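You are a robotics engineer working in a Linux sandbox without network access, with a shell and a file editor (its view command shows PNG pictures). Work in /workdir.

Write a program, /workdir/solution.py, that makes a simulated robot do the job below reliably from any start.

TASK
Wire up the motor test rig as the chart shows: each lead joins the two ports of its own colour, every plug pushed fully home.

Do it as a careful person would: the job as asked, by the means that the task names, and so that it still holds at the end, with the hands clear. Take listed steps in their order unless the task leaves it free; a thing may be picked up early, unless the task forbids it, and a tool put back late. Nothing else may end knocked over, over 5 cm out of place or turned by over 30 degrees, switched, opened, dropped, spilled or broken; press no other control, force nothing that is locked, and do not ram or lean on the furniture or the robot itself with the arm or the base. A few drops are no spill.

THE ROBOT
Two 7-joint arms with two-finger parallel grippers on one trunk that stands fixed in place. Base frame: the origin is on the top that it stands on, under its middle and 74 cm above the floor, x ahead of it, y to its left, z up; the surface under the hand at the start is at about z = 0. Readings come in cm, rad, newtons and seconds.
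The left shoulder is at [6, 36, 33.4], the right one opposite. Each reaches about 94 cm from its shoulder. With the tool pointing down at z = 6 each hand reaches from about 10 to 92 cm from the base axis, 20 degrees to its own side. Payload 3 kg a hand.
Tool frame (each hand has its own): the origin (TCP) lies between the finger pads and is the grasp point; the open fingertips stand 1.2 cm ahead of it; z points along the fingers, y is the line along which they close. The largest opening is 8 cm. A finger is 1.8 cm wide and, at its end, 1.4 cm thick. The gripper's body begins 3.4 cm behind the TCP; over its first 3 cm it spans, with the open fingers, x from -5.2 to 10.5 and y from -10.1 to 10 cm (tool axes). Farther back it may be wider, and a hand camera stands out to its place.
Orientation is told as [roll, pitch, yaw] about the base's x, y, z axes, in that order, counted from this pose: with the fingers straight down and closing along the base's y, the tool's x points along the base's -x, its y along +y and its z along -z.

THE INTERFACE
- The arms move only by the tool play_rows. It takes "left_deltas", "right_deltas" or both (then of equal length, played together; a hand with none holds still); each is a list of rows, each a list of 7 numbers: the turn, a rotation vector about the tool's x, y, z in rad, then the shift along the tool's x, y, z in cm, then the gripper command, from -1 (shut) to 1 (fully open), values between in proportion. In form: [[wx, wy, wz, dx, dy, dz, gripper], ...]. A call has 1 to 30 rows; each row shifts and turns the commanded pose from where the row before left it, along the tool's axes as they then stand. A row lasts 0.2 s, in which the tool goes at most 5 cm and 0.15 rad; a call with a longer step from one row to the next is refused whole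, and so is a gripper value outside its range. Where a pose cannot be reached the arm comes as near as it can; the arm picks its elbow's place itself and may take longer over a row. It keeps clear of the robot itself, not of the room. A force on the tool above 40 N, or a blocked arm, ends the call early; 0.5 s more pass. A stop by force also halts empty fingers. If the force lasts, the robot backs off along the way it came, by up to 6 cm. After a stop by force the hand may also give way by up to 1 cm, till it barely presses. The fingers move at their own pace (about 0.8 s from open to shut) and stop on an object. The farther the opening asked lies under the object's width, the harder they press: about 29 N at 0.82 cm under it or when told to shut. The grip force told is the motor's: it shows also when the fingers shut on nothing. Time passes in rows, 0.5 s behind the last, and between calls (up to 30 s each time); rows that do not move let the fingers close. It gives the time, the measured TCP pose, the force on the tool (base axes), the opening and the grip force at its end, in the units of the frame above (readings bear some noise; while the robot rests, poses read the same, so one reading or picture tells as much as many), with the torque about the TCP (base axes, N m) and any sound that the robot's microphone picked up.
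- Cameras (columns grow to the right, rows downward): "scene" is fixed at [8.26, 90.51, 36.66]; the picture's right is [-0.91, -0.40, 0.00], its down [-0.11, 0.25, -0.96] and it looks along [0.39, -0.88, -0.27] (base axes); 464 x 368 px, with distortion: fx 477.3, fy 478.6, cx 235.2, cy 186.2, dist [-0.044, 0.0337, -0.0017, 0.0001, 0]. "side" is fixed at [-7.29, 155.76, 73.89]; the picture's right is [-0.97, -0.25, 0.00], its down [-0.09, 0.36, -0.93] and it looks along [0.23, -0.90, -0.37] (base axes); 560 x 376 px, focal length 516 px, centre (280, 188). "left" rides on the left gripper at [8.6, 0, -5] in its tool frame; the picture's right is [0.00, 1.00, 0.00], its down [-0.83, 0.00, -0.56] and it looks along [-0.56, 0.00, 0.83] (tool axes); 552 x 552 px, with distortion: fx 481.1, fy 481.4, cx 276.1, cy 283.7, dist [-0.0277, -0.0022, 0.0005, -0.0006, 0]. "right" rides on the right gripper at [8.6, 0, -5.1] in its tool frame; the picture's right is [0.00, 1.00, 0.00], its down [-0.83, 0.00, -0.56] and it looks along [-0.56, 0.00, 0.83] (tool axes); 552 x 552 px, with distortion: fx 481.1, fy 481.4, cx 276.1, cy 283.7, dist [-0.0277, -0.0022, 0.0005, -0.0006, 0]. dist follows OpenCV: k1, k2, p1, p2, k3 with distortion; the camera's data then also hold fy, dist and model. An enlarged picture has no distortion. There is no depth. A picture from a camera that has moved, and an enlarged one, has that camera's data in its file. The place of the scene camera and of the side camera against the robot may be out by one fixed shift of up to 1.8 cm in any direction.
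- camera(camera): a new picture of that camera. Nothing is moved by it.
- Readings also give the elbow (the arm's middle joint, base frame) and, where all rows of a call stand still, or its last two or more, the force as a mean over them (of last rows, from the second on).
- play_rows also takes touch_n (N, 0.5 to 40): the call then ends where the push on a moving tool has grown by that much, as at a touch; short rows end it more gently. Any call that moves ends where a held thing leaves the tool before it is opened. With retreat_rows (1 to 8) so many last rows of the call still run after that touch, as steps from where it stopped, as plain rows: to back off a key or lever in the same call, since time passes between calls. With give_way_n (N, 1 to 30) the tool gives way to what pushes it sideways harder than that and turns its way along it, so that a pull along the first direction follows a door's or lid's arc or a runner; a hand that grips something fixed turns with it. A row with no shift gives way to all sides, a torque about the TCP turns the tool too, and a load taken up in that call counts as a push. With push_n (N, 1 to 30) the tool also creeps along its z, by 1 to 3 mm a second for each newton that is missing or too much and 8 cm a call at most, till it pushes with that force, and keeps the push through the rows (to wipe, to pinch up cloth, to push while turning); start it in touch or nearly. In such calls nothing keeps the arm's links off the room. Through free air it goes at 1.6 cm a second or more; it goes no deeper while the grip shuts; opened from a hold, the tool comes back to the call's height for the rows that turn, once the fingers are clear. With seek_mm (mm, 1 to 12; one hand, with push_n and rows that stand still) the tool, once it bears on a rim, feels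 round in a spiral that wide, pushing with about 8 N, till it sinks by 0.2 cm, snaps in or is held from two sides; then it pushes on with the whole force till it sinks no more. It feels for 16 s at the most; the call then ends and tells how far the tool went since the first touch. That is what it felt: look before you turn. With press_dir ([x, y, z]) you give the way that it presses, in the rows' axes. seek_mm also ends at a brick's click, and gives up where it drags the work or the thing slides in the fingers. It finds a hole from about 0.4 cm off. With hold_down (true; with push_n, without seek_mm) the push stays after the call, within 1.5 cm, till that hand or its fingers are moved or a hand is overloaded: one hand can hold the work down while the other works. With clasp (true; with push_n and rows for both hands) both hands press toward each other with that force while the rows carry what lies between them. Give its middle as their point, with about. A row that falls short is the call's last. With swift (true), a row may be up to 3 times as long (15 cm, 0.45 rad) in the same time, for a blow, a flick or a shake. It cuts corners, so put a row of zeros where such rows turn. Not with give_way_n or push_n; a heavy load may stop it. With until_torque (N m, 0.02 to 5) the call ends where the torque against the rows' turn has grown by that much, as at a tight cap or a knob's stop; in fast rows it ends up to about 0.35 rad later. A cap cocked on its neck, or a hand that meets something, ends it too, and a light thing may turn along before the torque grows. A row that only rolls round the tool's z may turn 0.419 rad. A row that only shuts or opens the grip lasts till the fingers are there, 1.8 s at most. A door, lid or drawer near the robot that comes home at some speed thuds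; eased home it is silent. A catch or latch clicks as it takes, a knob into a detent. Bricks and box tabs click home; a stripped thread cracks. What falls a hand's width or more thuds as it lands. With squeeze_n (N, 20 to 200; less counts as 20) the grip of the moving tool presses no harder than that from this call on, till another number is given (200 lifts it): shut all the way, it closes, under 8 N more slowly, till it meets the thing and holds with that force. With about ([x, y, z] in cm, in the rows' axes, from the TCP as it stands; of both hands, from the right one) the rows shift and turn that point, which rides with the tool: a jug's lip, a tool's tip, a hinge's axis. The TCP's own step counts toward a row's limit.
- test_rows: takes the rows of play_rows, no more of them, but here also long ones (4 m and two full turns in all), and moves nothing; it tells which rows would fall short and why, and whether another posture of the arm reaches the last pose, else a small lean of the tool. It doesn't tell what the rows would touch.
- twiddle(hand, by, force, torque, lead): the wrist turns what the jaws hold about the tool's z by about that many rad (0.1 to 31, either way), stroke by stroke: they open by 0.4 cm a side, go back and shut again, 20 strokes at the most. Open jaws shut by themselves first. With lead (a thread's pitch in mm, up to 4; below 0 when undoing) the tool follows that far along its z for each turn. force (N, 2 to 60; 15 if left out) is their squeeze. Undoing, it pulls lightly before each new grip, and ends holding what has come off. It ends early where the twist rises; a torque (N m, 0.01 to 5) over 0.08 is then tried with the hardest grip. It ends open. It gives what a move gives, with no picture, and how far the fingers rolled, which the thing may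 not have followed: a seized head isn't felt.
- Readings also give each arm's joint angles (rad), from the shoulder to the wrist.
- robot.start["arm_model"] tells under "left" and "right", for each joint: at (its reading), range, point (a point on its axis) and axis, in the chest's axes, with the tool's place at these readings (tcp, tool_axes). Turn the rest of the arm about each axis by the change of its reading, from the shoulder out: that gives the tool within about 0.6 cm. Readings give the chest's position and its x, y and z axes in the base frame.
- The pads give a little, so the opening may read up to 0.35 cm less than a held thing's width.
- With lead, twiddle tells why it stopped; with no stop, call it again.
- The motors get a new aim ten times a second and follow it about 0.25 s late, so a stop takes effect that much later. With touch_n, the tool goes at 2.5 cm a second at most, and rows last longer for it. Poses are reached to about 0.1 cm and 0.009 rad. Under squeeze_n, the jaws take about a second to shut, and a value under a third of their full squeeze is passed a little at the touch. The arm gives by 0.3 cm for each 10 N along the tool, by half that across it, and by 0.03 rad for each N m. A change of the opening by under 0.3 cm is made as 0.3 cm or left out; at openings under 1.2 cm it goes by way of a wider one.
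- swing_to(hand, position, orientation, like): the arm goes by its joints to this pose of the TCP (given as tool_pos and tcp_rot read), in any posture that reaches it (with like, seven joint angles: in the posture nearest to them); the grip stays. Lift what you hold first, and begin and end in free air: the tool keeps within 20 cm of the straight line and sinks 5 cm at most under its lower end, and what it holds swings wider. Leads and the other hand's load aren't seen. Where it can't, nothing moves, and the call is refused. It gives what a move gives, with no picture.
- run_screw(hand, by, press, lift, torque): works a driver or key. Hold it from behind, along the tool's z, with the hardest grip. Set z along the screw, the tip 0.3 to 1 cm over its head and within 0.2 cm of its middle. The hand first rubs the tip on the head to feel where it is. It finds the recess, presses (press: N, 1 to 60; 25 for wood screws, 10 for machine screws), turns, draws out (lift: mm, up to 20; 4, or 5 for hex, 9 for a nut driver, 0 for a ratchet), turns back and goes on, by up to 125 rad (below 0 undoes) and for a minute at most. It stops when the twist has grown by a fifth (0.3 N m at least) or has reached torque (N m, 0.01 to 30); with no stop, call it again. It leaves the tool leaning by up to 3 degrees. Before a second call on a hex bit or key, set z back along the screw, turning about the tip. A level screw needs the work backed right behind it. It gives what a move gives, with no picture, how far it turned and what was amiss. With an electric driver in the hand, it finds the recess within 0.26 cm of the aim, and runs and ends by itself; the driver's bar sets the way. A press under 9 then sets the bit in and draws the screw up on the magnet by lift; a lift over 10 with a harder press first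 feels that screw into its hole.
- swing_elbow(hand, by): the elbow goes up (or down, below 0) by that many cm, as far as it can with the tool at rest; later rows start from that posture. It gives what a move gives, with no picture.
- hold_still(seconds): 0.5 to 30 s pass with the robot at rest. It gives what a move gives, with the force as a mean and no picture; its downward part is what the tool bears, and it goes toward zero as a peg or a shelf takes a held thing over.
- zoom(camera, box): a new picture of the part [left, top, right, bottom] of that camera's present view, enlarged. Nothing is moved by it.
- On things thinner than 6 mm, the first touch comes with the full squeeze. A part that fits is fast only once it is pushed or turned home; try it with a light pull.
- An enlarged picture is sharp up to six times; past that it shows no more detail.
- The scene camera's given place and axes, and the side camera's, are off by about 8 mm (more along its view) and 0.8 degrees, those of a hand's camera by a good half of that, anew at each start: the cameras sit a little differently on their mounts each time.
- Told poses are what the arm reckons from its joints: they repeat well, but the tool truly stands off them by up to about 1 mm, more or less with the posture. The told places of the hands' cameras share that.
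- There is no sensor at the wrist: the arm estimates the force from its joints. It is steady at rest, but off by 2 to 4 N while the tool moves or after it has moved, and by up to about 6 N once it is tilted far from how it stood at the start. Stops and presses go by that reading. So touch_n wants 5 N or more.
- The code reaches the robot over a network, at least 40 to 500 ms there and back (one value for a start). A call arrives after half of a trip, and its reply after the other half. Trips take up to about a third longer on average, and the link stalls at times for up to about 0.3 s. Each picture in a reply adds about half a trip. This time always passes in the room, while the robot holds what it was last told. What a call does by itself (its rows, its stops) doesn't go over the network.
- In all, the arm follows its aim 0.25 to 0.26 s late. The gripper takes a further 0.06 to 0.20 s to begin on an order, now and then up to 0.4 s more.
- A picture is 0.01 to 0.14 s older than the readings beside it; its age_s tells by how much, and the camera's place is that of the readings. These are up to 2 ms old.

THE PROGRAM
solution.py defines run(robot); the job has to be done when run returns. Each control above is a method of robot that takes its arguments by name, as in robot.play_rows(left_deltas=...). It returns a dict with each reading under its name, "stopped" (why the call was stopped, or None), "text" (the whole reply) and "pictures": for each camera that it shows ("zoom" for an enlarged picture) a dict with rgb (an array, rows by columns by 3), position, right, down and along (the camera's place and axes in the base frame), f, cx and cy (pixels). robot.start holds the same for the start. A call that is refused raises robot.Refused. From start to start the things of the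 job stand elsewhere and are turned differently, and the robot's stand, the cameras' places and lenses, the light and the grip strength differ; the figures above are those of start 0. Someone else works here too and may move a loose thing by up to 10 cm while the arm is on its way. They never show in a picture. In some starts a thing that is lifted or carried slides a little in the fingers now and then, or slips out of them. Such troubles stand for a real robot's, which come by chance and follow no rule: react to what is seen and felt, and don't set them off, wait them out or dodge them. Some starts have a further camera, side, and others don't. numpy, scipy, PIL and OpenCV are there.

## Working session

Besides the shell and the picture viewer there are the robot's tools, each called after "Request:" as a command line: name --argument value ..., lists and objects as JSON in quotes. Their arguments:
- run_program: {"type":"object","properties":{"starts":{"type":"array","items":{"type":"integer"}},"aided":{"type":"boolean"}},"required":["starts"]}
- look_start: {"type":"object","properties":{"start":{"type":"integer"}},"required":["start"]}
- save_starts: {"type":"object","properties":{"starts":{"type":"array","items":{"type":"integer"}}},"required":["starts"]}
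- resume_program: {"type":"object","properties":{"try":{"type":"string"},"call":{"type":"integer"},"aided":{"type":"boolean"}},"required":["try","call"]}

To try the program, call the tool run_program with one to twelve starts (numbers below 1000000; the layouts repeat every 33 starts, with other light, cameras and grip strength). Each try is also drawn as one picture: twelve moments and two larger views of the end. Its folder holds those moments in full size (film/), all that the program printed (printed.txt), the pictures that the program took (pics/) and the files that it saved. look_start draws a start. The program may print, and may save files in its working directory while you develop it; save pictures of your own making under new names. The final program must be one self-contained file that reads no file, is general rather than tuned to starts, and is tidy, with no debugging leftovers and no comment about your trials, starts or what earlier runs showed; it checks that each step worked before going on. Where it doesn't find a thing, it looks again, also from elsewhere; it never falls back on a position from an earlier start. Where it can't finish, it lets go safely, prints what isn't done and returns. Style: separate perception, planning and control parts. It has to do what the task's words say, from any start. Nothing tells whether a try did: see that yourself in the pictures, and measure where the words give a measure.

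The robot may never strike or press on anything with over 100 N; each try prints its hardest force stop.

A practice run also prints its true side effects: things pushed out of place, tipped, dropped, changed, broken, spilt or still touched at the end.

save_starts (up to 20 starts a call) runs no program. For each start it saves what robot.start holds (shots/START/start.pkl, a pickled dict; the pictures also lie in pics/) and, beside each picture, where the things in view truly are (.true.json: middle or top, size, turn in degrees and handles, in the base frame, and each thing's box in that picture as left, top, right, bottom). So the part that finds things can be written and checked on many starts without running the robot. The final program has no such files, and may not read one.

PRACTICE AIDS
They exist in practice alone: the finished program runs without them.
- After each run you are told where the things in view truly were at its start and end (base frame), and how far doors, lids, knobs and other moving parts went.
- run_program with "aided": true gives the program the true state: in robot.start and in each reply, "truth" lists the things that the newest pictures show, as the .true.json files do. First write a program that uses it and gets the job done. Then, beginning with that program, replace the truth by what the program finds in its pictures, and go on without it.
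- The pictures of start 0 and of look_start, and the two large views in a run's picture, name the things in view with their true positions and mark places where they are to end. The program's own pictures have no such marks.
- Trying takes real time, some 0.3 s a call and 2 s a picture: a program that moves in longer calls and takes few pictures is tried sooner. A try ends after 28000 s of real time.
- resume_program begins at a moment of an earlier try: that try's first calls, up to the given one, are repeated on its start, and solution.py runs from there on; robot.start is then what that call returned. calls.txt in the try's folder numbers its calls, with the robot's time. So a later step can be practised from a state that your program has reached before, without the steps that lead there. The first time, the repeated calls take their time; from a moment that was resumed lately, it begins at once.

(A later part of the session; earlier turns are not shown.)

```bash
cd /workdir && cp -r src dev/bak/src_056 && cat src/a_geometry.py src/b_things.py src/h1_hands.py src/h2_eyes.py
```

```text
import contextlib
import itertools
from collections import namedtuple

import cv2
import numpy as np
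from scipy.optimize import least_squares
from scipy.spatial.transform import Rotation

# =============================================================================
# Geometry (cm, rad; a pose is a 4 x 4 matrix, and most helpers take stacks)
# =============================================================================

DEG = np.pi / 180
UP = np.array([0.0, 0.0, 1.0])
TOOL_DOWN = np.diag([-1.0, 1.0, -1.0])
HANDS = ("left", "right")


class Trouble(Exception):
    """A step did not work out; the job decides how to go on."""


class NoGrasp(Trouble):
    """A lead lies so that no plug of it can be taken; plug is the pose of one, if one was found."""

    def __init__(self, reason, plug=None):
        super().__init__(reason)
        self.plug = plug


def other(hand):
    return "left" if hand == "right" else "right"


def ranked(options):
    """The options that will do, the cheapest first."""
    return sorted((option for option in options if np.isfinite(option[0])), key=lambda option: option[0])


def unit(v):
    v = np.asarray(v, float)
    return v / np.maximum(np.linalg.norm(v, axis=-1, keepdims=True), 1e-9)


def length(v):
    return np.linalg.norm(v, axis=-1)


def flat(angle):
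    """The level unit vector at this angle from the base's x."""
    return np.array([np.cos(angle), np.sin(angle), 0.0])


def make_pose(position=(0, 0, 0), axes=np.eye(3)):
    pose = np.eye(4)
    pose[:3, :3], pose[:3, 3] = axes, position
    return pose


def small_pose(values):
    return make_pose(values[:3], Rotation.from_rotvec(values[3:]).as_matrix())


def turn(axis, angle):
    return make_pose(axes=Rotation.from_euler(axis, angle).as_matrix())


def tool_pose(position, yaw, pitch=0.0, roll=0.0):
    """Yaw 0 has the hand's camera toward the robot; pitch over 0 lifts the camera."""
    return make_pose(position, Rotation.from_euler("xyz", [roll, pitch, yaw]).as_matrix() @ TOOL_DOWN)


def shifted(pose, by):
    pose = np.array(pose)
    pose[..., :3, 3] += by
    return pose


def tilted(pose, spin):
    """The pose turned where it stands, by a rotation vector in the base frame."""
    return make_pose(pose[:3, 3], Rotation.from_rotvec(spin).as_matrix() @ pose[:3, :3])


def backed(pose, by):
    """The pose drawn back along its own z."""
    return shifted(pose, -by * pose[..., :3, 2])


def apply(pose, points):
    return np.asarray(points, float) @ np.swapaxes(pose[..., :3, :3], -1, -2) + (
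        pose[..., None, :3, 3] if np.ndim(points) > 1 else pose[..., :3, 3])


def inverse(pose):
    return np.linalg.inv(pose)


def angle_between(a, b):
    return np.arccos(np.clip(((a[..., :3, :3] * b[..., :3, :3]).sum((-1, -2)) - 1) / 2, -1, 1))


def straight(a, b, step, turn_step=0.1):
    """Poses from a (left out) to b, on a line and about one axis."""
    spin = Rotation.from_matrix(b[:3, :3] @ a[:3, :3].T).as_rotvec()
    shift = b[:3, 3] - a[:3, 3]
    count = int(np.ceil(max(length(shift) / step, length(spin) / turn_step, 1e-3)))
    return np.array([make_pose(a[:3, 3] + s * shift, Rotation.from_rotvec(s * spin).as_matrix() @ a[:3, :3])
                     for s in np.arange(1, count + 1) / count])


def box_distance(points, low, high):
    """Signed distance from points to an axis-parallel box."""
    outside = np.maximum(np.subtract(low, points), np.subtract(points, high))
    return length(np.maximum(outside, 0)) + np.minimum(outside.max(-1), 0)
# =============================================================================
# The things of the job
# =============================================================================

CABLE_LENGTH = 22.0
DISC_RADIUS = 1.07
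BLADE_WIDTH, BLADE_THICKNESS = 0.8, 0.25
COLOURS = ("white", "orange", "blue", "yellow", "black", "red")

# The ports' usual colours and their places on the rig, whose origin lies on the table.
PORTS = [("blue", (2.82, -5.94, 2.65)), ("yellow", (0, -5.94, 2.65)), ("orange", (-2.82, -5.94, 2.65)),
         ("blue", (2.82, 0, 2.65)), ("yellow", (0, 0, 2.65)), ("orange", (-2.82, 0, 2.65)),
         ("black", (2.11, 6.65, 2.65)), ("red", (-1.52, 6.65, 2.65)), ("white", (-4.84, 3.33, 2.65)),
         ("white", (-10.37, 3.02, 2.15)), ("red", (-8.57, 12.88, 2.96)), ("black", (-8.57, 15.29, 2.96))]
PORT_PLACES = np.array([place for _, place in PORTS])

# Low and high corners of the rig's parts.
RIG_PLATE = ((-12.7, -12.2, 0), (5.2, 17.8, 0.5))
RIG_PARTS = [((-4.2, -7.2, 0), (4.2, -4.7, 2.65)),      # motor terminals
             ((-3.0, -11.4, 0), (4.1, -7.2, 4.1)),      # motor
             ((-3.2, -11.8, 0), (-2.7, -7.2, 4.5)),     # its mount
             ((-4.7, -10.2, 1.6), (-3.2, -8.5, 3.3)),   # its pinion
             ((-4.3, -1.2, 0), (4.2, 7.9, 2.65)),       # controller
             ((-5.9, 1.5, 0), (-4.2, 5.1, 2.65)),       # its signal socket
             ((-2.4, 1.5, 0), (3.8, 5.2, 3.25)),        # its heat sink
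             ((-11.6, 1.8, 0), (-8.9, 6.1, 2.15)),      # receiver
             ((-10.4, 11.6, 0), (3.9, 16.7, 3.1))]      # battery

CHART_WIDTH, CHART_HEIGHT, CHART_DEPTH, CHART_LEAN = 42.0, 26.5, 19.5, 25 * DEG


class PlugShape:
    """A plug's measures back from its tip. Its frame lies at the tip, with z along the pin
    and x along the wide side of a flat blade."""

    def __init__(self, colour):
        self.colour, self.keyed = colour, colour == "white"
        self.pin_colour = "black" if self.keyed else "brass"
        self.pin, self.radius = (0.92, 0.6) if self.keyed else (1.38, 0.55)
        self.pin_radius = 0.125 if self.keyed else 0.2
        self.shoulder = self.pin + 2.47
        self.middle = (self.pin + self.shoulder) / 2
        self.neck = self.shoulder + 0.43
        self.end = self.neck + 0.43

    @staticmethod
    def points(poses, *behind):
        return apply(poses, [(0, 0, -s) for s in behind])

    def centre(self, poses):
        return apply(poses, (0, 0, -self.middle))

    def nudge(self, values):
        """A shift along the plug's x, y and z, and a turn about x, y and maybe z through the body's middle."""
        middle = make_pose((0, 0, -self.middle))
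        return middle @ small_pose(np.r_[values, 0][:6]) @ inverse(middle)
# =============================================================================
# Control
# =============================================================================

class Hands:
    """The robot's calls, with its latest readings and the hands' commanded openings."""

    def __init__(self, robot):
        self.robot = robot
        self.reading = robot.start
        self.opening = {hand: 8.0 for hand in HANDS}
        self.pops = 0           # how often a plug was heard to come out

    def call(self, tool, **arguments):
        self.reading = getattr(self.robot, tool)(**arguments)
        self.pops += self.heard("pop")

    def pose(self, hand):
        roll, pitch, yaw = self.reading[hand + "_tcp_rot"]
        return tool_pose(self.reading[hand + "_tool_pos"], yaw, pitch, roll)

    def joints(self, hand):
        return np.array(self.reading[hand + "_joint angles"])

    def width(self, hand):
        return self.reading[hand + "_grip_width"]

    def force(self, hand):
        return np.array(self.reading[hand + "_ft_force"])

    def state(self):
        return {hand: (self.joints(hand), self.width(hand)) for hand in HANDS}

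    def heard(self, sound):
        return any(line.startswith("heard") and sound in line for line in self.reading["text"].splitlines())

    def play(self, hand, poses, **options):
        """Lead the tool through the poses; tells why it was stopped, if it was."""
        steps = inverse(np.concatenate([self.pose(hand)[None], poses[:-1]])) @ poses
        rows = np.column_stack([Rotation.from_matrix(steps[:, :3, :3]).as_rotvec(), steps[:, :3, 3],
                                np.full(len(steps), self.opening[hand] / 4 - 1)])
        rows[:, :6] = rows[:, :6].round(6)
        for first in range(0, len(rows), 30):
            self.call("play_rows", **{hand + "_deltas": rows[first:first + 30].tolist()}, **options)
            if self.reading["stopped"]:
                break
        return self.reading["stopped"]

    def slide(self, hand, goal, step=2.5):
        self.trace(hand, [goal], step)

    def trace(self, hand, corners, step):
        """Go straight from corner to corner; the last has to be reached."""
        legs = [straight(a, b, step) for a, b in zip([self.pose(hand), *corners], corners)]
        stopped, goal = self.play(hand, np.concatenate(legs)), corners[-1]
        if stopped or length((self.pose(hand) - goal)[:3, 3]) > 0.6 or angle_between(self.pose(hand), goal) > 0.06:
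            raise Trouble(f"the {hand} hand did not get there ({stopped or 'out of reach'})")

    def shift(self, hand, by, step=2.5):
        self.slide(hand, shifted(self.pose(hand), by), step)

    def stand(self, hand, rows=1, **options):
        return self.play(hand, np.array([self.pose(hand)] * rows), **options)

    def fingers(self, hand, opening):
        if opening != self.opening[hand] or abs(opening - self.width(hand)) > 0.3:
            self.opening[hand] = opening
            self.stand(hand)

    def press(self, hand, force, **options):
        """Push straight down till the force is reached; tells whether a plug snapped in."""
        self.stand(hand, 2, push_n=force, press_dir=(-self.pose(hand)[2, :3]).tolist(), **options)
        return self.heard("snap")

    def touch(self, hand, goal, force, step):
        """Go slowly toward the goal till the hand meets something."""
        self.play(hand, straight(self.pose(hand), goal, step), touch_n=force)

    def rock(self, hand, force, spins, pivot):
        """Keep pushing while the tool makes small turns about a point in its frame; tells whether a plug snapped in."""
        rows = [[*spin, 0, 0, 0, self.opening[hand] / 4 - 1] for spin in np.vstack([spins, np.zeros((3, 3))]).tolist()]
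        self.call("play_rows", **{hand + "_deltas": rows}, push_n=force, about=pivot.tolist())
        return self.heard("snap")

    def swing(self, hand, arm, joints):
        """Go to the posture by the joints; where the robot declines that, lead the tool along the same way."""
        poses = arm.poses(joint_line(self.joints(hand), joints))
        try:
            self.call("swing_to", hand=hand, position=poses[-1, :3, 3].tolist(), like=joints.tolist(),
                      orientation=Rotation.from_matrix(poses[-1, :3, :3] @ TOOL_DOWN).as_euler("xyz").tolist())
        except self.robot.Refused:
            self.trace(hand, poses[1:], 3)
        if self.reading["stopped"]:
            raise Trouble(f"the {hand} arm was stopped ({self.reading['stopped']})")

    def picture(self, hand):
        return self.robot.camera(camera=hand)["pictures"][hand]

    def enlarged(self, hand, box):
        return self.robot.zoom(camera=hand, box=[int(round(v)) for v in box])["pictures"]["zoom"]
class Eyes:
    """The hands' cameras, with what is known of their mounts and colours."""

    def __init__(self, hands, arms):
        self.hands, self.arms = hands, arms
        self.lenses = {hand: View(hands.reading["pictures"][hand]) for hand in HANDS}
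        self.fittings = {hand: inverse(hands.pose(hand)) @ self.lenses[hand].told for hand in HANDS}
        self.mounts = {hand: np.eye(4) for hand in HANDS}
        self.palettes = dict.fromkeys(HANDS)

    def robot_balls(self, hand):
        """The hand's fingers and the other arm, which its camera may see."""
        partner, fingers = other(hand), finger_balls(self.hands.width(hand))
        centres, radii = self.arms[partner].balls(self.hands.joints(partner)[None], self.hands.width(partner))
        return np.vstack([centres[0], apply(self.hands.pose(hand), fingers[:, :3])]), np.r_[radii, fingers[:, 3]]

    def view(self, hand):
        return View(self.hands.picture(hand), self.mounts[hand], self.robot_balls(hand), self.palettes[hand])

    def close_view(self, hand, point, size):
        """An enlarged picture of a region `size` wide around the point."""
        lens = self.lenses[hand]
        lens.pose = self.hands.pose(hand) @ self.fittings[hand] @ self.mounts[hand]
        bounds = np.array(lens.image.shape[1::-1])
        half = np.clip(lens.scale(point) * size / 2, bounds[0] / 12, bounds.min() / 2)
        middle = np.clip(lens.project(point), half, bounds - half)
        picture = self.hands.enlarged(hand, np.r_[middle - half, middle + half])
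        return View(picture, self.mounts[hand], self.robot_balls(hand), self.palettes[hand])

    def grip_view(self, hand, holder, point, size):
        """A close view of what the holder has in its fingers; the point and the view are in that tool's frame."""
        tool = self.hands.pose(holder)
        view = self.close_view(hand, apply(tool, point), size)
        view.pose = inverse(tool) @ view.pose
        return view
```

```bash
cd /workdir && cat src/f_room.py src/e_arm.py
```

```text
class Room:
    """What stands around the hands. Distances have each thing's safety margin taken off."""

    def __init__(self):
        self.rig = None
        self.chart = None
        self.seated = {}        # the ports that hold a plug: the direction in which its cable leaves
        self.loops = []         # the pairs of ports that a lead joins

    def chart_distance(self, points):
        if self.chart is None:
            x, side, z = points[..., 0] - 45, -np.inf, points[..., 2]
        else:
            x, y, z = np.moveaxis(apply(inverse(self.chart), points), -1, 0)
            side = np.abs(y) - CHART_WIDTH / 2
        face = z * np.sin(CHART_LEAN) - x * np.cos(CHART_LEAN)
        outside = np.stack(np.broadcast_arrays(face, side, z - CHART_HEIGHT), -1)
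        return length(np.maximum(outside, 0)) + np.minimum(outside.max(-1), 0) - 1.0

    def rig_distance(self, points):
        if self.rig is None:
            return points[..., 2] - 6
        local = apply(inverse(self.rig), points)
        distances = [box_distance(local, *box) for box in [RIG_PLATE] + RIG_PARTS]
        distances += [box_distance(local, port, port + 3.0 * UP) - 0.6 for port in PORT_PLACES[list(self.seated)]]
        return np.min(distances, 0)

    def port(self, index):
        return apply(self.rig, PORT_PLACES[index])

    def loop_distance(self, points):
        """The distance from where the plugged leads may stand; they yield, but are best kept away from."""
        distances = [np.full(points.shape[:-1], 99.0)]
        for ports in self.loops:
            corners = np.array([self.port(port) + far * self.seated[port] for port in ports for far in (0, 6)])
            distances.append(box_distance(points, corners.min(0), corners.max(0) + 5 * UP) - 2)
        return np.min(distances, 0)

    @staticmethod
    def fixed_distance(points):
        """The table, the robot's stand and the bounds of the work space."""
        x, y, z = np.moveaxis(points, -1, 0)
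        mirrored = np.stack([x, np.abs(y), z], -1)
        return np.min([z, y + 53, 74 - x,
                       box_distance(points, (-20, -2, 0), (2, 2, 12)) - 3.8,
                       box_distance(points, (-30, 0, 0), (-3, 0, 100)) - 6.5,
                       box_distance(mirrored, (-5, 36, 0), (6, 36, 8)) - 10.5,
                       box_distance(mirrored, (6, 36, 0), (6, 36, 30)) - 10.1,
                       length(mirrored - (6, 36, 33)) - 14.0,
                       box_distance(points, (14, 41, 0), (80, 80, 3.5)),
                       box_distance(points, (14, 52, 0), (80, 80, 14)),
                       box_distance(points, (47, 41, 0), (80, 80, 27))], 0)

    def distance(self, points):
        return np.min([self.fixed_distance(points), self.chart_distance(points), self.rig_distance(points)], 0)

    def floor_height(self, points):
        """The height of the table or of the rig's plate under the points."""
        return RIG_PLATE[1][2] * (box_distance(apply(inverse(self.rig), points) * (1, 1, 0), *RIG_PLATE) < 0.02)

    def in_sight(self, points, eye):
        """Whether nothing stands on the points or between them and the eye."""
        rays = unit(eye - points)
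        return np.min([self.distance(points + d * rays) for d in np.arange(0, 5, 0.7)], 0) > -0.1


class Load:
    """A plug in a hand. Its lead either hangs free or ends in a port, the anchor."""

    HANG = 25.0
    TETHER = CABLE_LENGTH - 4.5

    def __init__(self, shape, hold, anchor=None, curl=np.zeros(3)):
        self.shape, self.hold, self.anchor = shape, hold, anchor
        self.curl = curl        # the side to which the cable tends, in the tool's axes

    def leeway(self, room, poses):
        """How far the hand may still go before the plug strikes, the cable pulls, or its free end catches."""
        tip, end = np.moveaxis(self.shape.points(poses @ self.hold, 0, self.shape.end), 1, 0)
        rows = [room.distance(tip) - 2, room.loop_distance(tip)]
        if self.anchor is not None:
            return rows + [self.TETHER - length(end - self.anchor - 3.3 * UP)]
        foot = end - 21 * UP
        return rows + [end[:, 2] - self.HANG,
                       np.min([room.rig_distance(foot), room.loop_distance(foot), room.chart_distance(foot)], 0) - 3]


class Router:
    """Checks postures against the room and the other arm, and finds ways between them."""

    ROOMY = 1.5

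    def __init__(self, start, room):
        self.arms = {hand: Arm(start, hand) for hand in HANDS}
        self.room = room
        self.random = np.random.default_rng(0)

    def room_clearance(self, hand, joints, opening, fingers=True):
        centres, radii = self.arms[hand].balls(joints, opening)
        return (self.room.distance(centres) - radii)[:, 0 if fingers else FINGER_BALLS:-1].min(1)

    @staticmethod
    def hand_clearance(distance, poses, opening):
        balls = hand_balls(opening)
        return (distance(apply(poses, balls[:, :3])) - balls[:, 3]).min(-1)

    def arm_clearance(self, hand, joints, opening, partner_joints, partner_opening, fingers=True):
        return ball_gap(*self.arms[hand].balls(joints, opening),
                        *self.arms[other(hand)].balls(partner_joints, partner_opening), fingers)

    def route(self, hand, state, goal, load=None):
        """Postures on a free way from the arm's state to the goal posture, or None.

        state gives each hand's (joints, opening)."""
        arm = self.arms[hand]
        (start, opening), (partner, partner_opening) = state[hand], state[other(hand)]

        def measures(joints):
            poses, points, _ = arm.frames(joints)
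            return np.array([self.room_clearance(hand, joints, opening) - self.ROOMY,
                             self.arm_clearance(hand, joints, opening, partner[None], partner_opening) - 2.5,
                             10 * (arm.margins(joints).min(1) - 0.12),
                             points[:, 3, 1] * arm.side - 12,
                             self.hand_clearance(self.room.loop_distance, poses, opening),
                             *(load.leeway(self.room, poses) if load else ())])

        floor = np.minimum(measures(np.array([start, goal])).min(1) - 0.15, 0)

        def faults(joints, spare=0.0):
            return length(np.maximum(floor[:, None] + spare - measures(joints), 0).T)

        ways = [joint_line(start, goal)]
        while faults(ways[-1][::4]).any() or faults(ways[-1]).any():
            if len(ways) == 40:
                ways.sort(key=lambda way: faults(way[::3]).sum())
                eased = (way for trial in ways[:4] if (way := self.eased(trial, faults)) is not None)
                return next((self.corners(arm, way, faults) for way in eased), None)
            ways.append(self.trial_way(arm, start, goal, min(len(ways) / 20, 1.0)))
        return self.corners(arm, ways[-1], faults)

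    @staticmethod
    def eased(way, faults):
        """The way bent, step by step, till it has no faults; or None."""
        share = np.linspace(0, 1, len(way))
        spare = np.tile(1.2 * np.sqrt(share * (1 - share)), 8)
        for round_ in range(30):
            probes = way + 0.01 * np.eye(8, 7, -1)[:, None]
            levels = faults(probes.reshape(-1, 7), spare).reshape(8, -1)
            slopes = (levels[1:] - levels[0]).T / 0.01
            moves = -slopes * (levels[0] / ((slopes ** 2).sum(1) + 9))[:, None]
            blend = np.exp(-((share[:, None] - share) / (0.1 + 0.1 * (round_ % 2))) ** 2) * (levels[0] + 0.01)
            moves = blend @ moves / blend.sum(1, keepdims=True) * np.minimum(8 * share * (1 - share), 1)[:, None]
            way = way + moves / max(1, np.abs(moves).max() / 0.15)
            way[1:-1] = (way[:-2] + 6 * way[1:-1] + way[2:]) / 8
            run = np.r_[0, np.cumsum(length(np.diff(way, axis=0)))]
            way = np.column_stack([np.interp(share * run[-1], run, joint) for joint in way.T])
            if not faults(way).any():
                return way
        return None

    def trial_way(self, arm, start, goal, spread):
        """A way on which the tool keeps to a straight line but for a random bulge."""
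        joints = joint_line(start, goal)
        share = np.linspace(0, 1, len(joints))[:, None]
        bulge = np.sin(np.pi * share) ** self.random.uniform(0.6, 1)
        ends = arm.poses(np.array([start, goal]))[:, :3, 3]
        detour = self.random.normal((-3, 3 * arm.side, 5), 7) * spread * self.random.uniform()
        places = ends[0] + share * (ends[1] - ends[0]) + bulge * detour
        inner = (joints + bulge * self.random.normal(0, 0.5 * spread, 7))[1:-1]
        for _ in range(4):
            goals = arm.poses(inner)
            goals[:, :3, 3] = places[1:-1]
            inner = arm.step(inner, goals, turning=0.15)[0]
        return np.vstack([start, inner, goal])

    @staticmethod
    def corners(arm, way, faults):
        """As few postures of the way as keep each swing between them short and free."""
        corners, at = [], 0
        while at < len(way) - 1:
            to = len(way) - 1
            while to > at + 1:
                if np.abs(way[to] - way[at]).max() < 1.3:
                    line = joint_line(way[at], way[to])
                    heights = arm.poses(line)[:, 2, 3]
                    if heights.min() > min(heights[0], heights[-1]) - 3 and not faults(line).any():
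                        break
                to = at + max(1, (to - at) * 4 // 5)
            corners.append(way[to])
            at = to
        return corners


def joint_line(start, goal):
    return np.linspace(start, goal, int(np.clip(np.abs(goal - start).max() / 0.04, 12, 70)))


# =============================================================================
# Planning: the arms, the room, and ways through it
# =============================================================================

def finger_balls(opening):
    """The fingers as balls (x, y, z, radius) in the tool frame."""
    y = opening / 2
    return np.array([ball for s in (-1, 1) for ball in (
        *[(x, s * (y + d), 0.85, 0.36) for x in (-0.56, 0.56) for d in (0.35, 1.05)],
        (0, s * (y + 0.8), -0.3, 0.95), (0, s * (y + 1.3), -2.2, 1.3))])


FINGER_BALLS = len(finger_balls(0))
PALM_BALLS = np.array([*[(x, y, -4.2, 0.8) for x in (-1.25, 1.25) for y in np.linspace(-9.4, 9.4, 11)],
                       *[(0, y, -7.2, 3.1) for y in np.linspace(-7.2, 7.2, 7)],
                       *[(x, y, -9.0, 1.0) for x in (-1.6, 1.6) for y in (-9.3, 9.3)],
                       *[(-4.4, y, z, 0.85) for y in (-1.2, 1.2) for z in (-6.3, -8.5)],
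                       (9.0, 0, -5.7, 1.8), (7.0, 0, -7.6, 0.8), (5.5, 0, -9.0, 0.8),
                       (0, 6.5, -13.5, 2.8), (0, 0, -13.0, 4.8), (0, 0, -18.0, 5.0), (0, 0, -23.5, 5.5)])


def hand_balls(opening):
    return np.vstack([finger_balls(opening), PALM_BALLS])


def ball_gap(centres, radii, other_centres, other_radii, fingers=True):
    """The least gap between the balls of two hands or arms, with or without that between their fingers."""
    squares = ((centres ** 2).sum(-1)[:, :, None] + (other_centres ** 2).sum(-1)[:, None]
               - 2 * centres @ other_centres.swapaxes(1, 2))
    gaps = np.sqrt(np.maximum(squares, 0)) - radii[:, None] - other_radii
    if not fingers:
        gaps[:, :FINGER_BALLS, :FINGER_BALLS] = np.inf
    return gaps.min((1, 2))


class Arm:
    """Kinematics of one arm, for many postures at once."""

    def __init__(self, start, hand):
        model = start["arm_model"][hand]
        chest = make_pose(start["chest position"], np.array(start["chest axes"]).T)
        self.side = 1 if hand == "left" else -1
        self.at = np.array(model["at"])
        self.points = apply(chest, model["point"])
        self.axes = unit(np.array(model["axis"]) @ chest[:3, :3].T)
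        self.tool = chest @ make_pose(model["tcp"], Rotation.from_matrix(np.array(model["tool_axes"]).T).as_matrix())
        self.low, self.high = np.array(model["range"]).T
        self.skew = np.array([np.cross(np.eye(3), axis) for axis in self.axes])

    def frames(self, joints):
        """The tool's poses, and a point on each joint's axis with that axis."""
        change = (joints - self.at)[..., None, None]
        turns = np.eye(3) + np.sin(change) * self.skew + (1 - np.cos(change)) * (self.skew @ self.skew)
        axes, shift = np.tile(np.eye(3), (len(joints), 1, 1)), np.zeros((len(joints), 3))
        points, lines = [], []
        for i in range(7):
            points.append(axes @ self.points[i] + shift)
            lines.append(axes @ self.axes[i])
            axes = axes @ turns[:, i]
            shift = points[-1] - axes @ self.points[i]
        poses = np.tile(np.eye(4), (len(joints), 1, 1))
        poses[:, :3, :3], poses[:, :3, 3] = axes @ self.tool[:3, :3], axes @ self.tool[:3, 3] + shift
        return poses, np.stack(points, 1), np.stack(lines, 1)

    def poses(self, joints):
        return self.frames(joints)[0]

    def margins(self, joints):
        return np.minimum(joints - self.low, self.high - joints)

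    def step(self, joints, goals, ease=0.0, damping=1e-4, turning=1.0):
        """One least-squares step toward the goals; ease moves the elbow toward a restful posture."""
        poses, points, lines = self.frames(joints)
        jacobian = np.concatenate([np.cross(lines, poses[:, None, :3, 3] - points) / 100, turning * lines], 2)
        spin = Rotation.from_matrix(goals[..., :3, :3] @ poses[:, :3, :3].transpose(0, 2, 1)).as_rotvec()
        error = np.concatenate([(goals[..., :3, 3] - poses[:, :3, 3]) / 100, turning * spin], 1)
        wish = np.maximum(0.55 - (joints - self.low), 0) - np.maximum(0.55 - (self.high - joints), 0)
        wish[:, 2] -= 0.12 * joints[:, 2]
        elbow = points[:, 3]
        outward = self.side * np.cross(lines[:, :3], elbow[:, None] - points[:, :3])[..., 1]
        wish[:, :3] += 0.003 * outward * (np.clip(self.side * elbow[:, 1:2], 20, 36) - self.side * elbow[:, 1:2])
        wish *= ease
        need = error - (wish[:, None] @ jacobian)[:, 0]
        gram = jacobian.transpose(0, 2, 1) @ jacobian + damping * np.eye(6)
        move = wish + (jacobian @ np.linalg.solve(gram, need[..., None]))[..., 0]
        return joints + move / np.maximum(1, np.abs(move).max(1, keepdims=True) / 0.6), length(error)

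    def follow(self, joints, goals):
        """The postures that the arm takes by itself on a short way to the goals."""
        for _ in range(4):
            joints, error = self.step(joints, goals)
        return joints, error < 3e-3

    def strain(self, joints):
        """How awkward postures are; infinite where they will not do."""
        margins = self.margins(joints)
        elbow = self.frames(joints)[1][:, 3]
        cost = (np.maximum(1 - margins / 0.5, 0) ** 2).sum(1) + 0.2 * joints[:, 2] ** 2
        fit = (margins > [0.2, 0.2, 0.2, 0.07, 0.25, 0.27, 0.27]).all(1)
        return np.where(fit & (elbow[:, 2] > 42) & (np.abs(elbow[:, 1] * self.side - 26) < 13), cost, np.inf)

    def postures(self, goals, near=None, pull=0.15):
        """The best posture for each goal, and its cost: its strain, and pull for each rad away from near."""
        seeds = np.array([[0.5, 0.2, 0, 2.3, a, 0.8, b] for a in (-1.6, 0, 1.6) for b in (-2.8, -0.8, 1.2)])
        joints, targets = np.tile(seeds, (len(goals), 1)), np.repeat(goals, len(seeds), 0)
        for i in range(26):
            joints, error = self.step(joints, targets, ease=0.7 * (i < 22), damping=2e-3 if i < 18 else 1e-4)
            joints = np.clip(joints, self.low, self.high)
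        cost = np.where(error < 2e-3, self.strain(joints), np.inf).reshape(len(goals), -1)
        joints = joints.reshape(len(goals), -1, 7)
        if near is not None:
            cost = cost + pull * length(joints - near[..., None, :])
        return joints[np.arange(len(goals)), cost.argmin(1)], cost.min(1)

    def balls(self, joints, opening):
        """Centres and radii of balls that fill the arm, the hand first."""
        poses, points, lines = self.frames(joints)
        hand = hand_balls(opening)
        shoulder, upper, elbow, wrist = (points[:, i] for i in (0, 2, 3, 4))
        along, across = -self.side * lines[:, 4], lines[:, 5]
        links = [(wrist, 5.5), (wrist + 8 * across, 5.5), (wrist - 9 * along + 8 * across, 4.0),
                 (wrist - 17 * along + 6 * across, 4.5), (wrist - 25 * along + across, 6.0),
                 (wrist - 33 * along, 6.5), (elbow - 5 * lines[:, 3], 6.5), (elbow + 5 * lines[:, 3], 6.5),
                 (0.25 * shoulder + 0.75 * upper, 7.0)]
        centres = np.concatenate([apply(poses, hand[:, :3]), np.stack([c for c, _ in links], 1)], 1)
        return centres, np.r_[hand[:, 3], [r for _, r in links]]
```

```bash
cd /workdir && sed -n 1,300p src/g_plans.py
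```

```text
CAMERA = make_pose((8.6, 0, -5), np.column_stack([(0, 1, 0), unit((-0.83, 0, -0.56)), unit((-0.56, 0, 0.83))]))
STRAIGHT_DOWN = 34 * DEG        # the tool's pitch at which its camera looks straight down
FINGERTIP, PAD = 1.2, 1.8
HOVER = 5.0
PICK_OPENING, PINCH_OPENING, TAKE_OPENING, RELEASE_OPENING = 2.0, 3.2, 4.0, 1.7
ROLLS = np.arange(-180, 180, 15) * DEG
GRIP_DEPTHS = (1.3, 0.72, 0.4)
TWIST_STEP = 7 * DEG
FRONT_GRIP = 0.7                # how much of a plug's body lies between the pads that pick it up

# How far out from the port and how high over its seat the hand goes to lay the free plug down.
LAYING_WAY = ((21, 18), (17, 14), (9, 8), (0, HOVER))
BEARINGS = np.array([flat(angle) for angle in np.arange(0, 360, 10) * DEG])

# An errand brings a plug to a port. Either the lead's other plug is home at the anchor, or layings has
# the cost of laying it down at each bearing from the port. curls has the cost of each bearing for the cable.
Errand = namedtuple("Errand", "shape port anchor_port anchor layings curls")
Pick = namedtuple("Pick", "cost hand way pose hover")
Insertion = namedtuple("Insertion", "cost roll pose hover")
Meeting = namedtuple("Meeting", "cost giving roll hover curl")


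def cheapest(costs, count):
    """The indices of the lowest finite costs."""
    order = np.argsort(costs)[:count]
    return order[np.isfinite(costs[order])]


def viewing_pose(target, distance, yaw, pitch):
    pose = tool_pose((0, 0, 0), yaw, pitch)
    camera = pose @ CAMERA
    return shifted(pose, target - distance * camera[:3, 2] - camera[:3, 3])


def rest_pose(side):
    return tool_pose((37, side * 37, 44), -side * 90 * DEG)


def slanted_poses(side, random, count=50000):
    """Random turns of a tool that points down and toward the other arm."""
    angles = random.uniform((0, 110 * DEG, -np.pi), (np.pi, 165 * DEG, np.pi), (count, 3)) * (-side, 1, 1)
    poses = np.tile(np.eye(4), (count, 1, 1))
    poses[:, :3, :3] = Rotation.from_euler("ZYZ", angles).as_matrix()
    return poses


def inline_hold(shape, depth):
    """A plug that points along the fingers, which reach so deep over its body."""
    return make_pose((0, 0, FINGERTIP + shape.shoulder - depth))


def hand_links(hold, grip):
    """For each roll, where the taker is in the giver's frame as a plug passes from the hold to the grip,
    and the gap between the hands."""
    links = hold @ np.array([turn("z", roll) for roll in ROLLS]) @ inverse(grip)
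    giver, taker = hand_balls(PICK_OPENING), hand_balls(TAKE_OPENING)
    return links, ball_gap(giver[None, :, :3], giver[:, 3], apply(links, taker[:, :3]), taker[:, 3], False)


def seated_pose(rig, port, shape):
    """A plug that is home in the port, its blade along the rig's y."""
    return rig @ make_pose(PORT_PLACES[port] - shape.pin * UP, np.array([(0, 1, 0), (1, 0, 0), (0, 0, -1)]))


def bearing_of(directions):
    """The index of the bearing that is nearest to each direction."""
    return (directions @ BEARINGS.T).argmax(-1)


def turning_cost(anchor):
    """The cost of each rad that an arm turns with a lead in its hand."""
    return 0.2 if anchor is None else 0.6


def laying_costs(layings, curl):
    """The cost of each bearing for the free plug if the cable tends to this side."""
    return layings + 4 * np.arccos(np.clip(BEARINGS @ unit(curl * (1, 1, 0)), -1, 1)) ** 2


class SlotSearch:
    """Where to try next for a slot that should take a blade at the mouth's pose, but may lie a little off."""

    def __init__(self, mouth):
        self.mouth = mouth
        steps = np.arange(-0.48, 0.49, 0.04)
        self.offsets = np.array(list(itertools.product(steps, steps, np.arange(-15, 16, 3) * DEG)))
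        self.chances = (1 + ((self.offsets / (0.12, 0.12, 4 * DEG)) ** 2).sum(1) / 5) ** -4

    def best(self):
        x, y, twist = self.offsets[self.chances.argmax()]
        return self.mouth @ make_pose((x, y, 0)) @ turn("z", twist)

    def rule_out(self, plug):
        for pose in (plug, self.best()):
            tried = inverse(self.mouth) @ pose
            misses = (self.offsets - (*tried[:2, 3], np.arctan2(tried[1, 0], tried[0, 0]))) / (0.09, 0.08, 7 * DEG)
            self.chances *= 1 - (0.9 if pose is plug else 0.3) * np.exp(-(misses ** 2).sum(1) ** 2)


class Planner(Router):
    """Chooses grasps, meetings of the hands, and ways to the ports."""

    def __init__(self, start, room, floor):
        super().__init__(start, room)
        self.floor = floor
        self.mishaps = np.zeros((0, 3))
        self.laid = np.zeros((len(PORTS), len(BEARINGS)))       # the cost of laying a lead as it was laid before
        self.slants = {hand: slanted_poses(arm.side, self.random) for hand, arm in self.arms.items()}
        self.rests = {hand: arm.postures(rest_pose(arm.side)[None])[0][0] for hand, arm in self.arms.items()}

    def note_mishap(self, place):
        self.mishaps = np.vstack([self.mishaps, place])

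    def note_laying(self, port, out):
        self.laid[port] += 3 * np.maximum(BEARINGS @ out, 0) ** 8

    @contextlib.contextmanager
    def venture(self, place):
        """Note the place if what is done there fails."""
        try:
            yield
        except Trouble:
            self.note_mishap(place)
            raise

    def dislike(self, places):
        """The cost of trying again where a step has failed."""
        gaps = length((places[..., None, :] - self.mishaps)[..., :2])
        return 3 * np.maximum(1 - gaps / 4, 0).sum(-1)

    def approaches(self, hand, poses, opening, back=0.0, near=None, pull=0.15):
        """For each pose: the posture there, the posture drawn back from it, and their cost."""
        arm = self.arms[hand]
        joints, cost = arm.postures(poses, near, pull)
        hover, reached = arm.follow(joints, backed(poses, back))
        room = np.minimum(self.room_clearance(hand, joints, opening, False), self.room_clearance(hand, hover, opening))
        cost = cost + arm.strain(hover) + 0.3 * np.maximum(2 - room, 0)
        return joints, hover, np.where(reached & (room > 0.3), cost, np.inf)

    def clear_of_partner(self, hand, joints, opening, partner=None):
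        partner = self.rests[other(hand)] if partner is None else partner
        return self.arm_clearance(hand, joints, opening, partner[None], 8) > 2.5

    def follows(self, hand, joints, poses):
        """The postures in which the arm passes through the poses, as far as it freely can."""
        arm, postures = self.arms[hand], [joints]
        for pose in poses:
            joints, reached = arm.follow(postures[-1][None], pose)
            if not reached[0] or arm.margins(joints).min() < min(0.2, arm.margins(postures[0]).min() - 0.02):
                break
            postures.append(joints[0])
        postures = np.array(postures)
        free = (self.room_clearance(hand, postures, 1, False) > 0.3) & self.clear_of_partner(hand, postures, 1)
        return postures[1:][np.cumprod(free[1:]) > 0]

    def lift(self, hand, joints, pose, load, toward=np.zeros(3)):
        """Where to lift a plug to from the pose: the share of the wanted way that the arm can go,
        the tool's pose there, and its posture."""
        end = apply(pose @ load.hold, (0, 0, -load.shape.end))
        if load.anchor is None:
            way = toward + max(Load.HANG + 0.5 - end[2], 0) * UP
        else:
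            way = 3 * unit(load.anchor - end) * (1, 1, 0) + max(9 - end[2], 0) * UP
        best, first = (0, pose, joints), shifted(pose, min(way[2], 3) * UP)
        for aside in [np.zeros(3)] + [r * length(way) * flat(a * DEG) for r in (0.2, 0.4) for a in range(0, 360, 45)]:
            poses = [first, *straight(first, shifted(pose, way + aside), 2.5)]
            postures = self.follows(hand, joints, poses)
            share = len(postures) / len(poses) - 0.01 * length(aside)
            if share > best[0]:
                best = (share, poses[len(postures) - 1], postures[-1])
            if len(postures) == len(poses):
                break
        return best

    def retreat(self, hand, state):
        """The tool's pose a few cm back or up from where it is, where the arm has the most room."""
        (joints, opening), partner = state[hand], state[other(hand)]
        arm = self.arms[hand]
        pose = arm.poses(joints[None])[0]
        poses = np.array([shifted(backed(pose, back), up * UP) for back, up in ((4, 0), (3, 3), (0, 4), (0, 0))])
        postures, reached = arm.follow(np.tile(joints, (len(poses), 1)), poses)
        room = np.minimum(self.room_clearance(hand, postures, opening),
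                          self.arm_clearance(hand, postures, opening, partner[0][None], partner[1]))
        return poses[np.argmax(np.where(reached & (arm.margins(postures).min(1) > 0.05), room, -np.inf))]

    def finger_clearance(self, poses, opening):
        balls = finger_balls(opening)
        return (self.room.distance(apply(poses, balls[:, :3])) - balls[:, 3]).min(-1)

    # --- picking up --------------------------------------------------------------------------------

    def lowered(self, pose, opening, bite, play):
        """The tool over a thing at the pose's place, with the fingertips at least a bite past it and
        some play left to the room; or None."""
        poses = np.array([backed(pose, FINGERTIP - past) for past in np.arange(0.6, bite, -0.04)])
        free = np.minimum(self.finger_clearance(poses, opening), self.finger_clearance(poses, 1.1)) > play
        return poses[free.argmax()] if free.any() else None

    def front_grasp(self, shape, plug, flip, lean, bank, play=0.1):
        """The tool's pose that has the pads on the plug's front end. It is square to the plug but for
        the lean, which is over 0 toward the cable, and banks about it to keep a finger over an edge."""
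        pitch = -np.cos(flip) * (lean + np.arcsin(plug[2, 2]))
        place = apply(plug, (0, 0, -shape.pin - FRONT_GRIP / 2))
        pose = tilted(tool_pose(place, np.arctan2(plug[1, 2], plug[0, 2]) + flip, pitch), bank * plug[:3, 2])
        return self.lowered(pose @ make_pose((-np.cos(flip) * (PAD - FRONT_GRIP) / 2, 0, 0)), PICK_OPENING, -0.05, play)

    def clutter(self, tools, opening):
        """The cost of what lies under the open fingers: cables give way, but plugs do not."""
        strip = grid((-1, opening / 2 + 0.05), (1.01, opening / 2 + 1.5), 0.2, FINGERTIP).reshape(-1, 3)
        points = apply(tools, np.vstack([strip, strip * (1, -1, 1)]))
        leads, plugs = (self.floor.sample(points, cover).mean(-1) for cover in self.floor.cover())
        return np.where(plugs < 0.15, 20 * leads + 80 * plugs, np.inf)

    def reachable(self, grasps, opening):
        """Picks from (cost, way, pose) of grasps, the best first. Places of repeated failures are left out."""
        poses = np.array([pose for *_, pose in grasps]).reshape(-1, 4, 4)
        dislikes = self.dislike(poses[:, :3, 3])
        fit = (dislikes < 4.5) & (self.hand_clearance(self.room.distance, poses, opening) > 0)
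        costs = np.where(fit, dislikes + self.clutter(poses, opening), np.inf)
        grasps = ranked((cost + more, way, pose) for (cost, way, pose), more in zip(grasps, costs))[:60]
        picks = []
        for hand in HANDS if grasps else ():
            joints, hover, strain = self.approaches(hand, np.array([pose for *_, pose in grasps]), opening, HOVER)
            strain[~self.clear_of_partner(hand, joints, opening)] = np.inf
            picks += [Pick(cost + more, hand, way, pose, posture)
                      for (cost, way, pose), posture, more in zip(grasps, hover, strain)]
        return ranked(picks)

    def picks(self, shape, plug):
        """The grasps by the plug's front end that leave room for the other hand, the best first."""
        grasps = []
        for flip, lean in itertools.product((0, np.pi), np.arange(-12, 19, 6) * DEG):
            options = []
            for bank in np.array((0, -8, 8, -16, 16)) * DEG:
                pose = self.front_grasp(shape, plug, flip, lean, bank)
                if pose is not None:
                    bite = FINGERTIP - apply(inverse(pose) @ plug, -(shape.pin + FRONT_GRIP / 2) * UP)[2]
                    options.append((12 * max(0.3 - bite, 0) + 3 * (abs(lean) + abs(bank)), (flip, lean, bank), pose))
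            for cost, way, pose in ranked(options)[:2]:
                gaps = hand_links(inverse(pose) @ plug, inline_hold(shape, GRIP_DEPTHS[0]))[1]
                if gaps.max() > 0.7:
                    grasps.append((cost + np.mean(gaps < 0.8), way, pose))
        return self.reachable(grasps, PICK_OPENING)

    def pinches(self, shape, plug=None):
        """The grasps on or just behind a plug, else anywhere on its lead, the best first.
        Jaws that come in askew turn the lead as they shut."""
        if plug is None:
            spots = [(place + self.room.floor_height(place) * UP, yaw) for place, yaw in self.floor.strands(shape.colour)]
        else:
            spots = [(place, np.arctan2(plug[1, 2], plug[0, 2]))
                     for place in shape.points(plug, *np.arange(shape.pin + 0.7, shape.end + 2, 0.7))]
        grasps = []
        for (place, yaw), flip, skew in itertools.product(spots, (0, np.pi), np.arange(-45, 46, 15) * DEG):
            for pitch in np.array((0, 20, -20)) * DEG:
                pose = self.lowered(tool_pose(place, yaw + flip + skew, pitch), PINCH_OPENING, 0.1, 0.02)
                if pose is not None and self.hand_clearance(self.room.distance, pose[None], PINCH_OPENING)[0] > 0:
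                    cramped = max(8 - self.room.distance(place + 9 * UP), 0)
                    grasps.append((2 * abs(skew) + 4 * abs(pitch) + 0.2 * cramped, None, pose))
                    break
        return self.reachable(grasps, PINCH_OPENING)

    def useful_picks(self, errand, plug, curl):
        """The grasps from which the plug can be brought to its port, the best first."""
        picks, tried = [], set()
        takers = {hand: self.takers_grip(other(hand), errand) for hand in HANDS}
        for pick in self.picks(errand.shape, plug):
            if (pick.hand, pick.way[0]) not in tried and takers[pick.hand]:
                tried.add((pick.hand, pick.way[0]))
                load = Load(errand.shape, inverse(pick.pose) @ plug, errand.anchor, curl @ pick.pose[:3, :3])
                share, _, joints = self.lift(pick.hand, pick.hover, pick.pose, load)
                for meeting in self.meetings(pick.hand, joints, load, errand, *takers[pick.hand], tries=30)[:1]:
                    picks.append(pick._replace(cost=pick.cost + 6 * (1 - share) + meeting.cost))
        return ranked(picks)

    # --- plugging in -------------------------------------------------------------------------------

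    def errand(self, shape, port, anchor_port):
        """The cable should keep off the open ports, and tend to where the lead's other plug is to be."""
        place, anchor = self.room.port(port), None if anchor_port is None else self.room.port(anchor_port)
        roots = np.array([place] if anchor is None else [place, (place + anchor) / 2])
        cables = (roots[:, None, None] + np.arange(2, 8)[:, None, None] * BEARINGS).reshape(-1, len(BEARINGS), 3)
        curls = sum(np.maximum(1 - length((cables - self.room.port(index))[..., :2]).min(0) / 3, 0)
                    for index in range(len(PORTS)) if index != port and index not in self.room.seated)
        if anchor is not None:
            return Errand(shape, port, anchor_port, anchor, None, curls + np.maximum(BEARINGS @ unit(place - anchor), 0))
        layings = self.layings(shape, port)
        curls = curls + np.array([laying_costs(layings, curl).min() for curl in BEARINGS])
        return Errand(shape, port, None, None, layings, curls)

    def insertions(self, hand, errand, hold, rolls, near=None, curl=None, play=-0.15):
        """The ways to push a held plug home that leave the fingers so much play, the best first."""
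        seat = seated_pose(self.room.rig, errand.port, errand.shape)
        poses = np.array([seat @ turn("z", roll) @ inverse(hold) for roll in rolls])
        fingers = self.finger_clearance(poses, RELEASE_OPENING)
        rolls, poses, fingers = (np.array(column)[fingers > play] for column in (rolls, poses, fingers))
        if not len(poses):
            return []
        joints, hover, cost = self.approaches(hand, poses, RELEASE_OPENING, HOVER, near, turning_cost(errand.anchor))
        cost[~self.clear_of_partner(hand, joints, RELEASE_OPENING)] = np.inf
```

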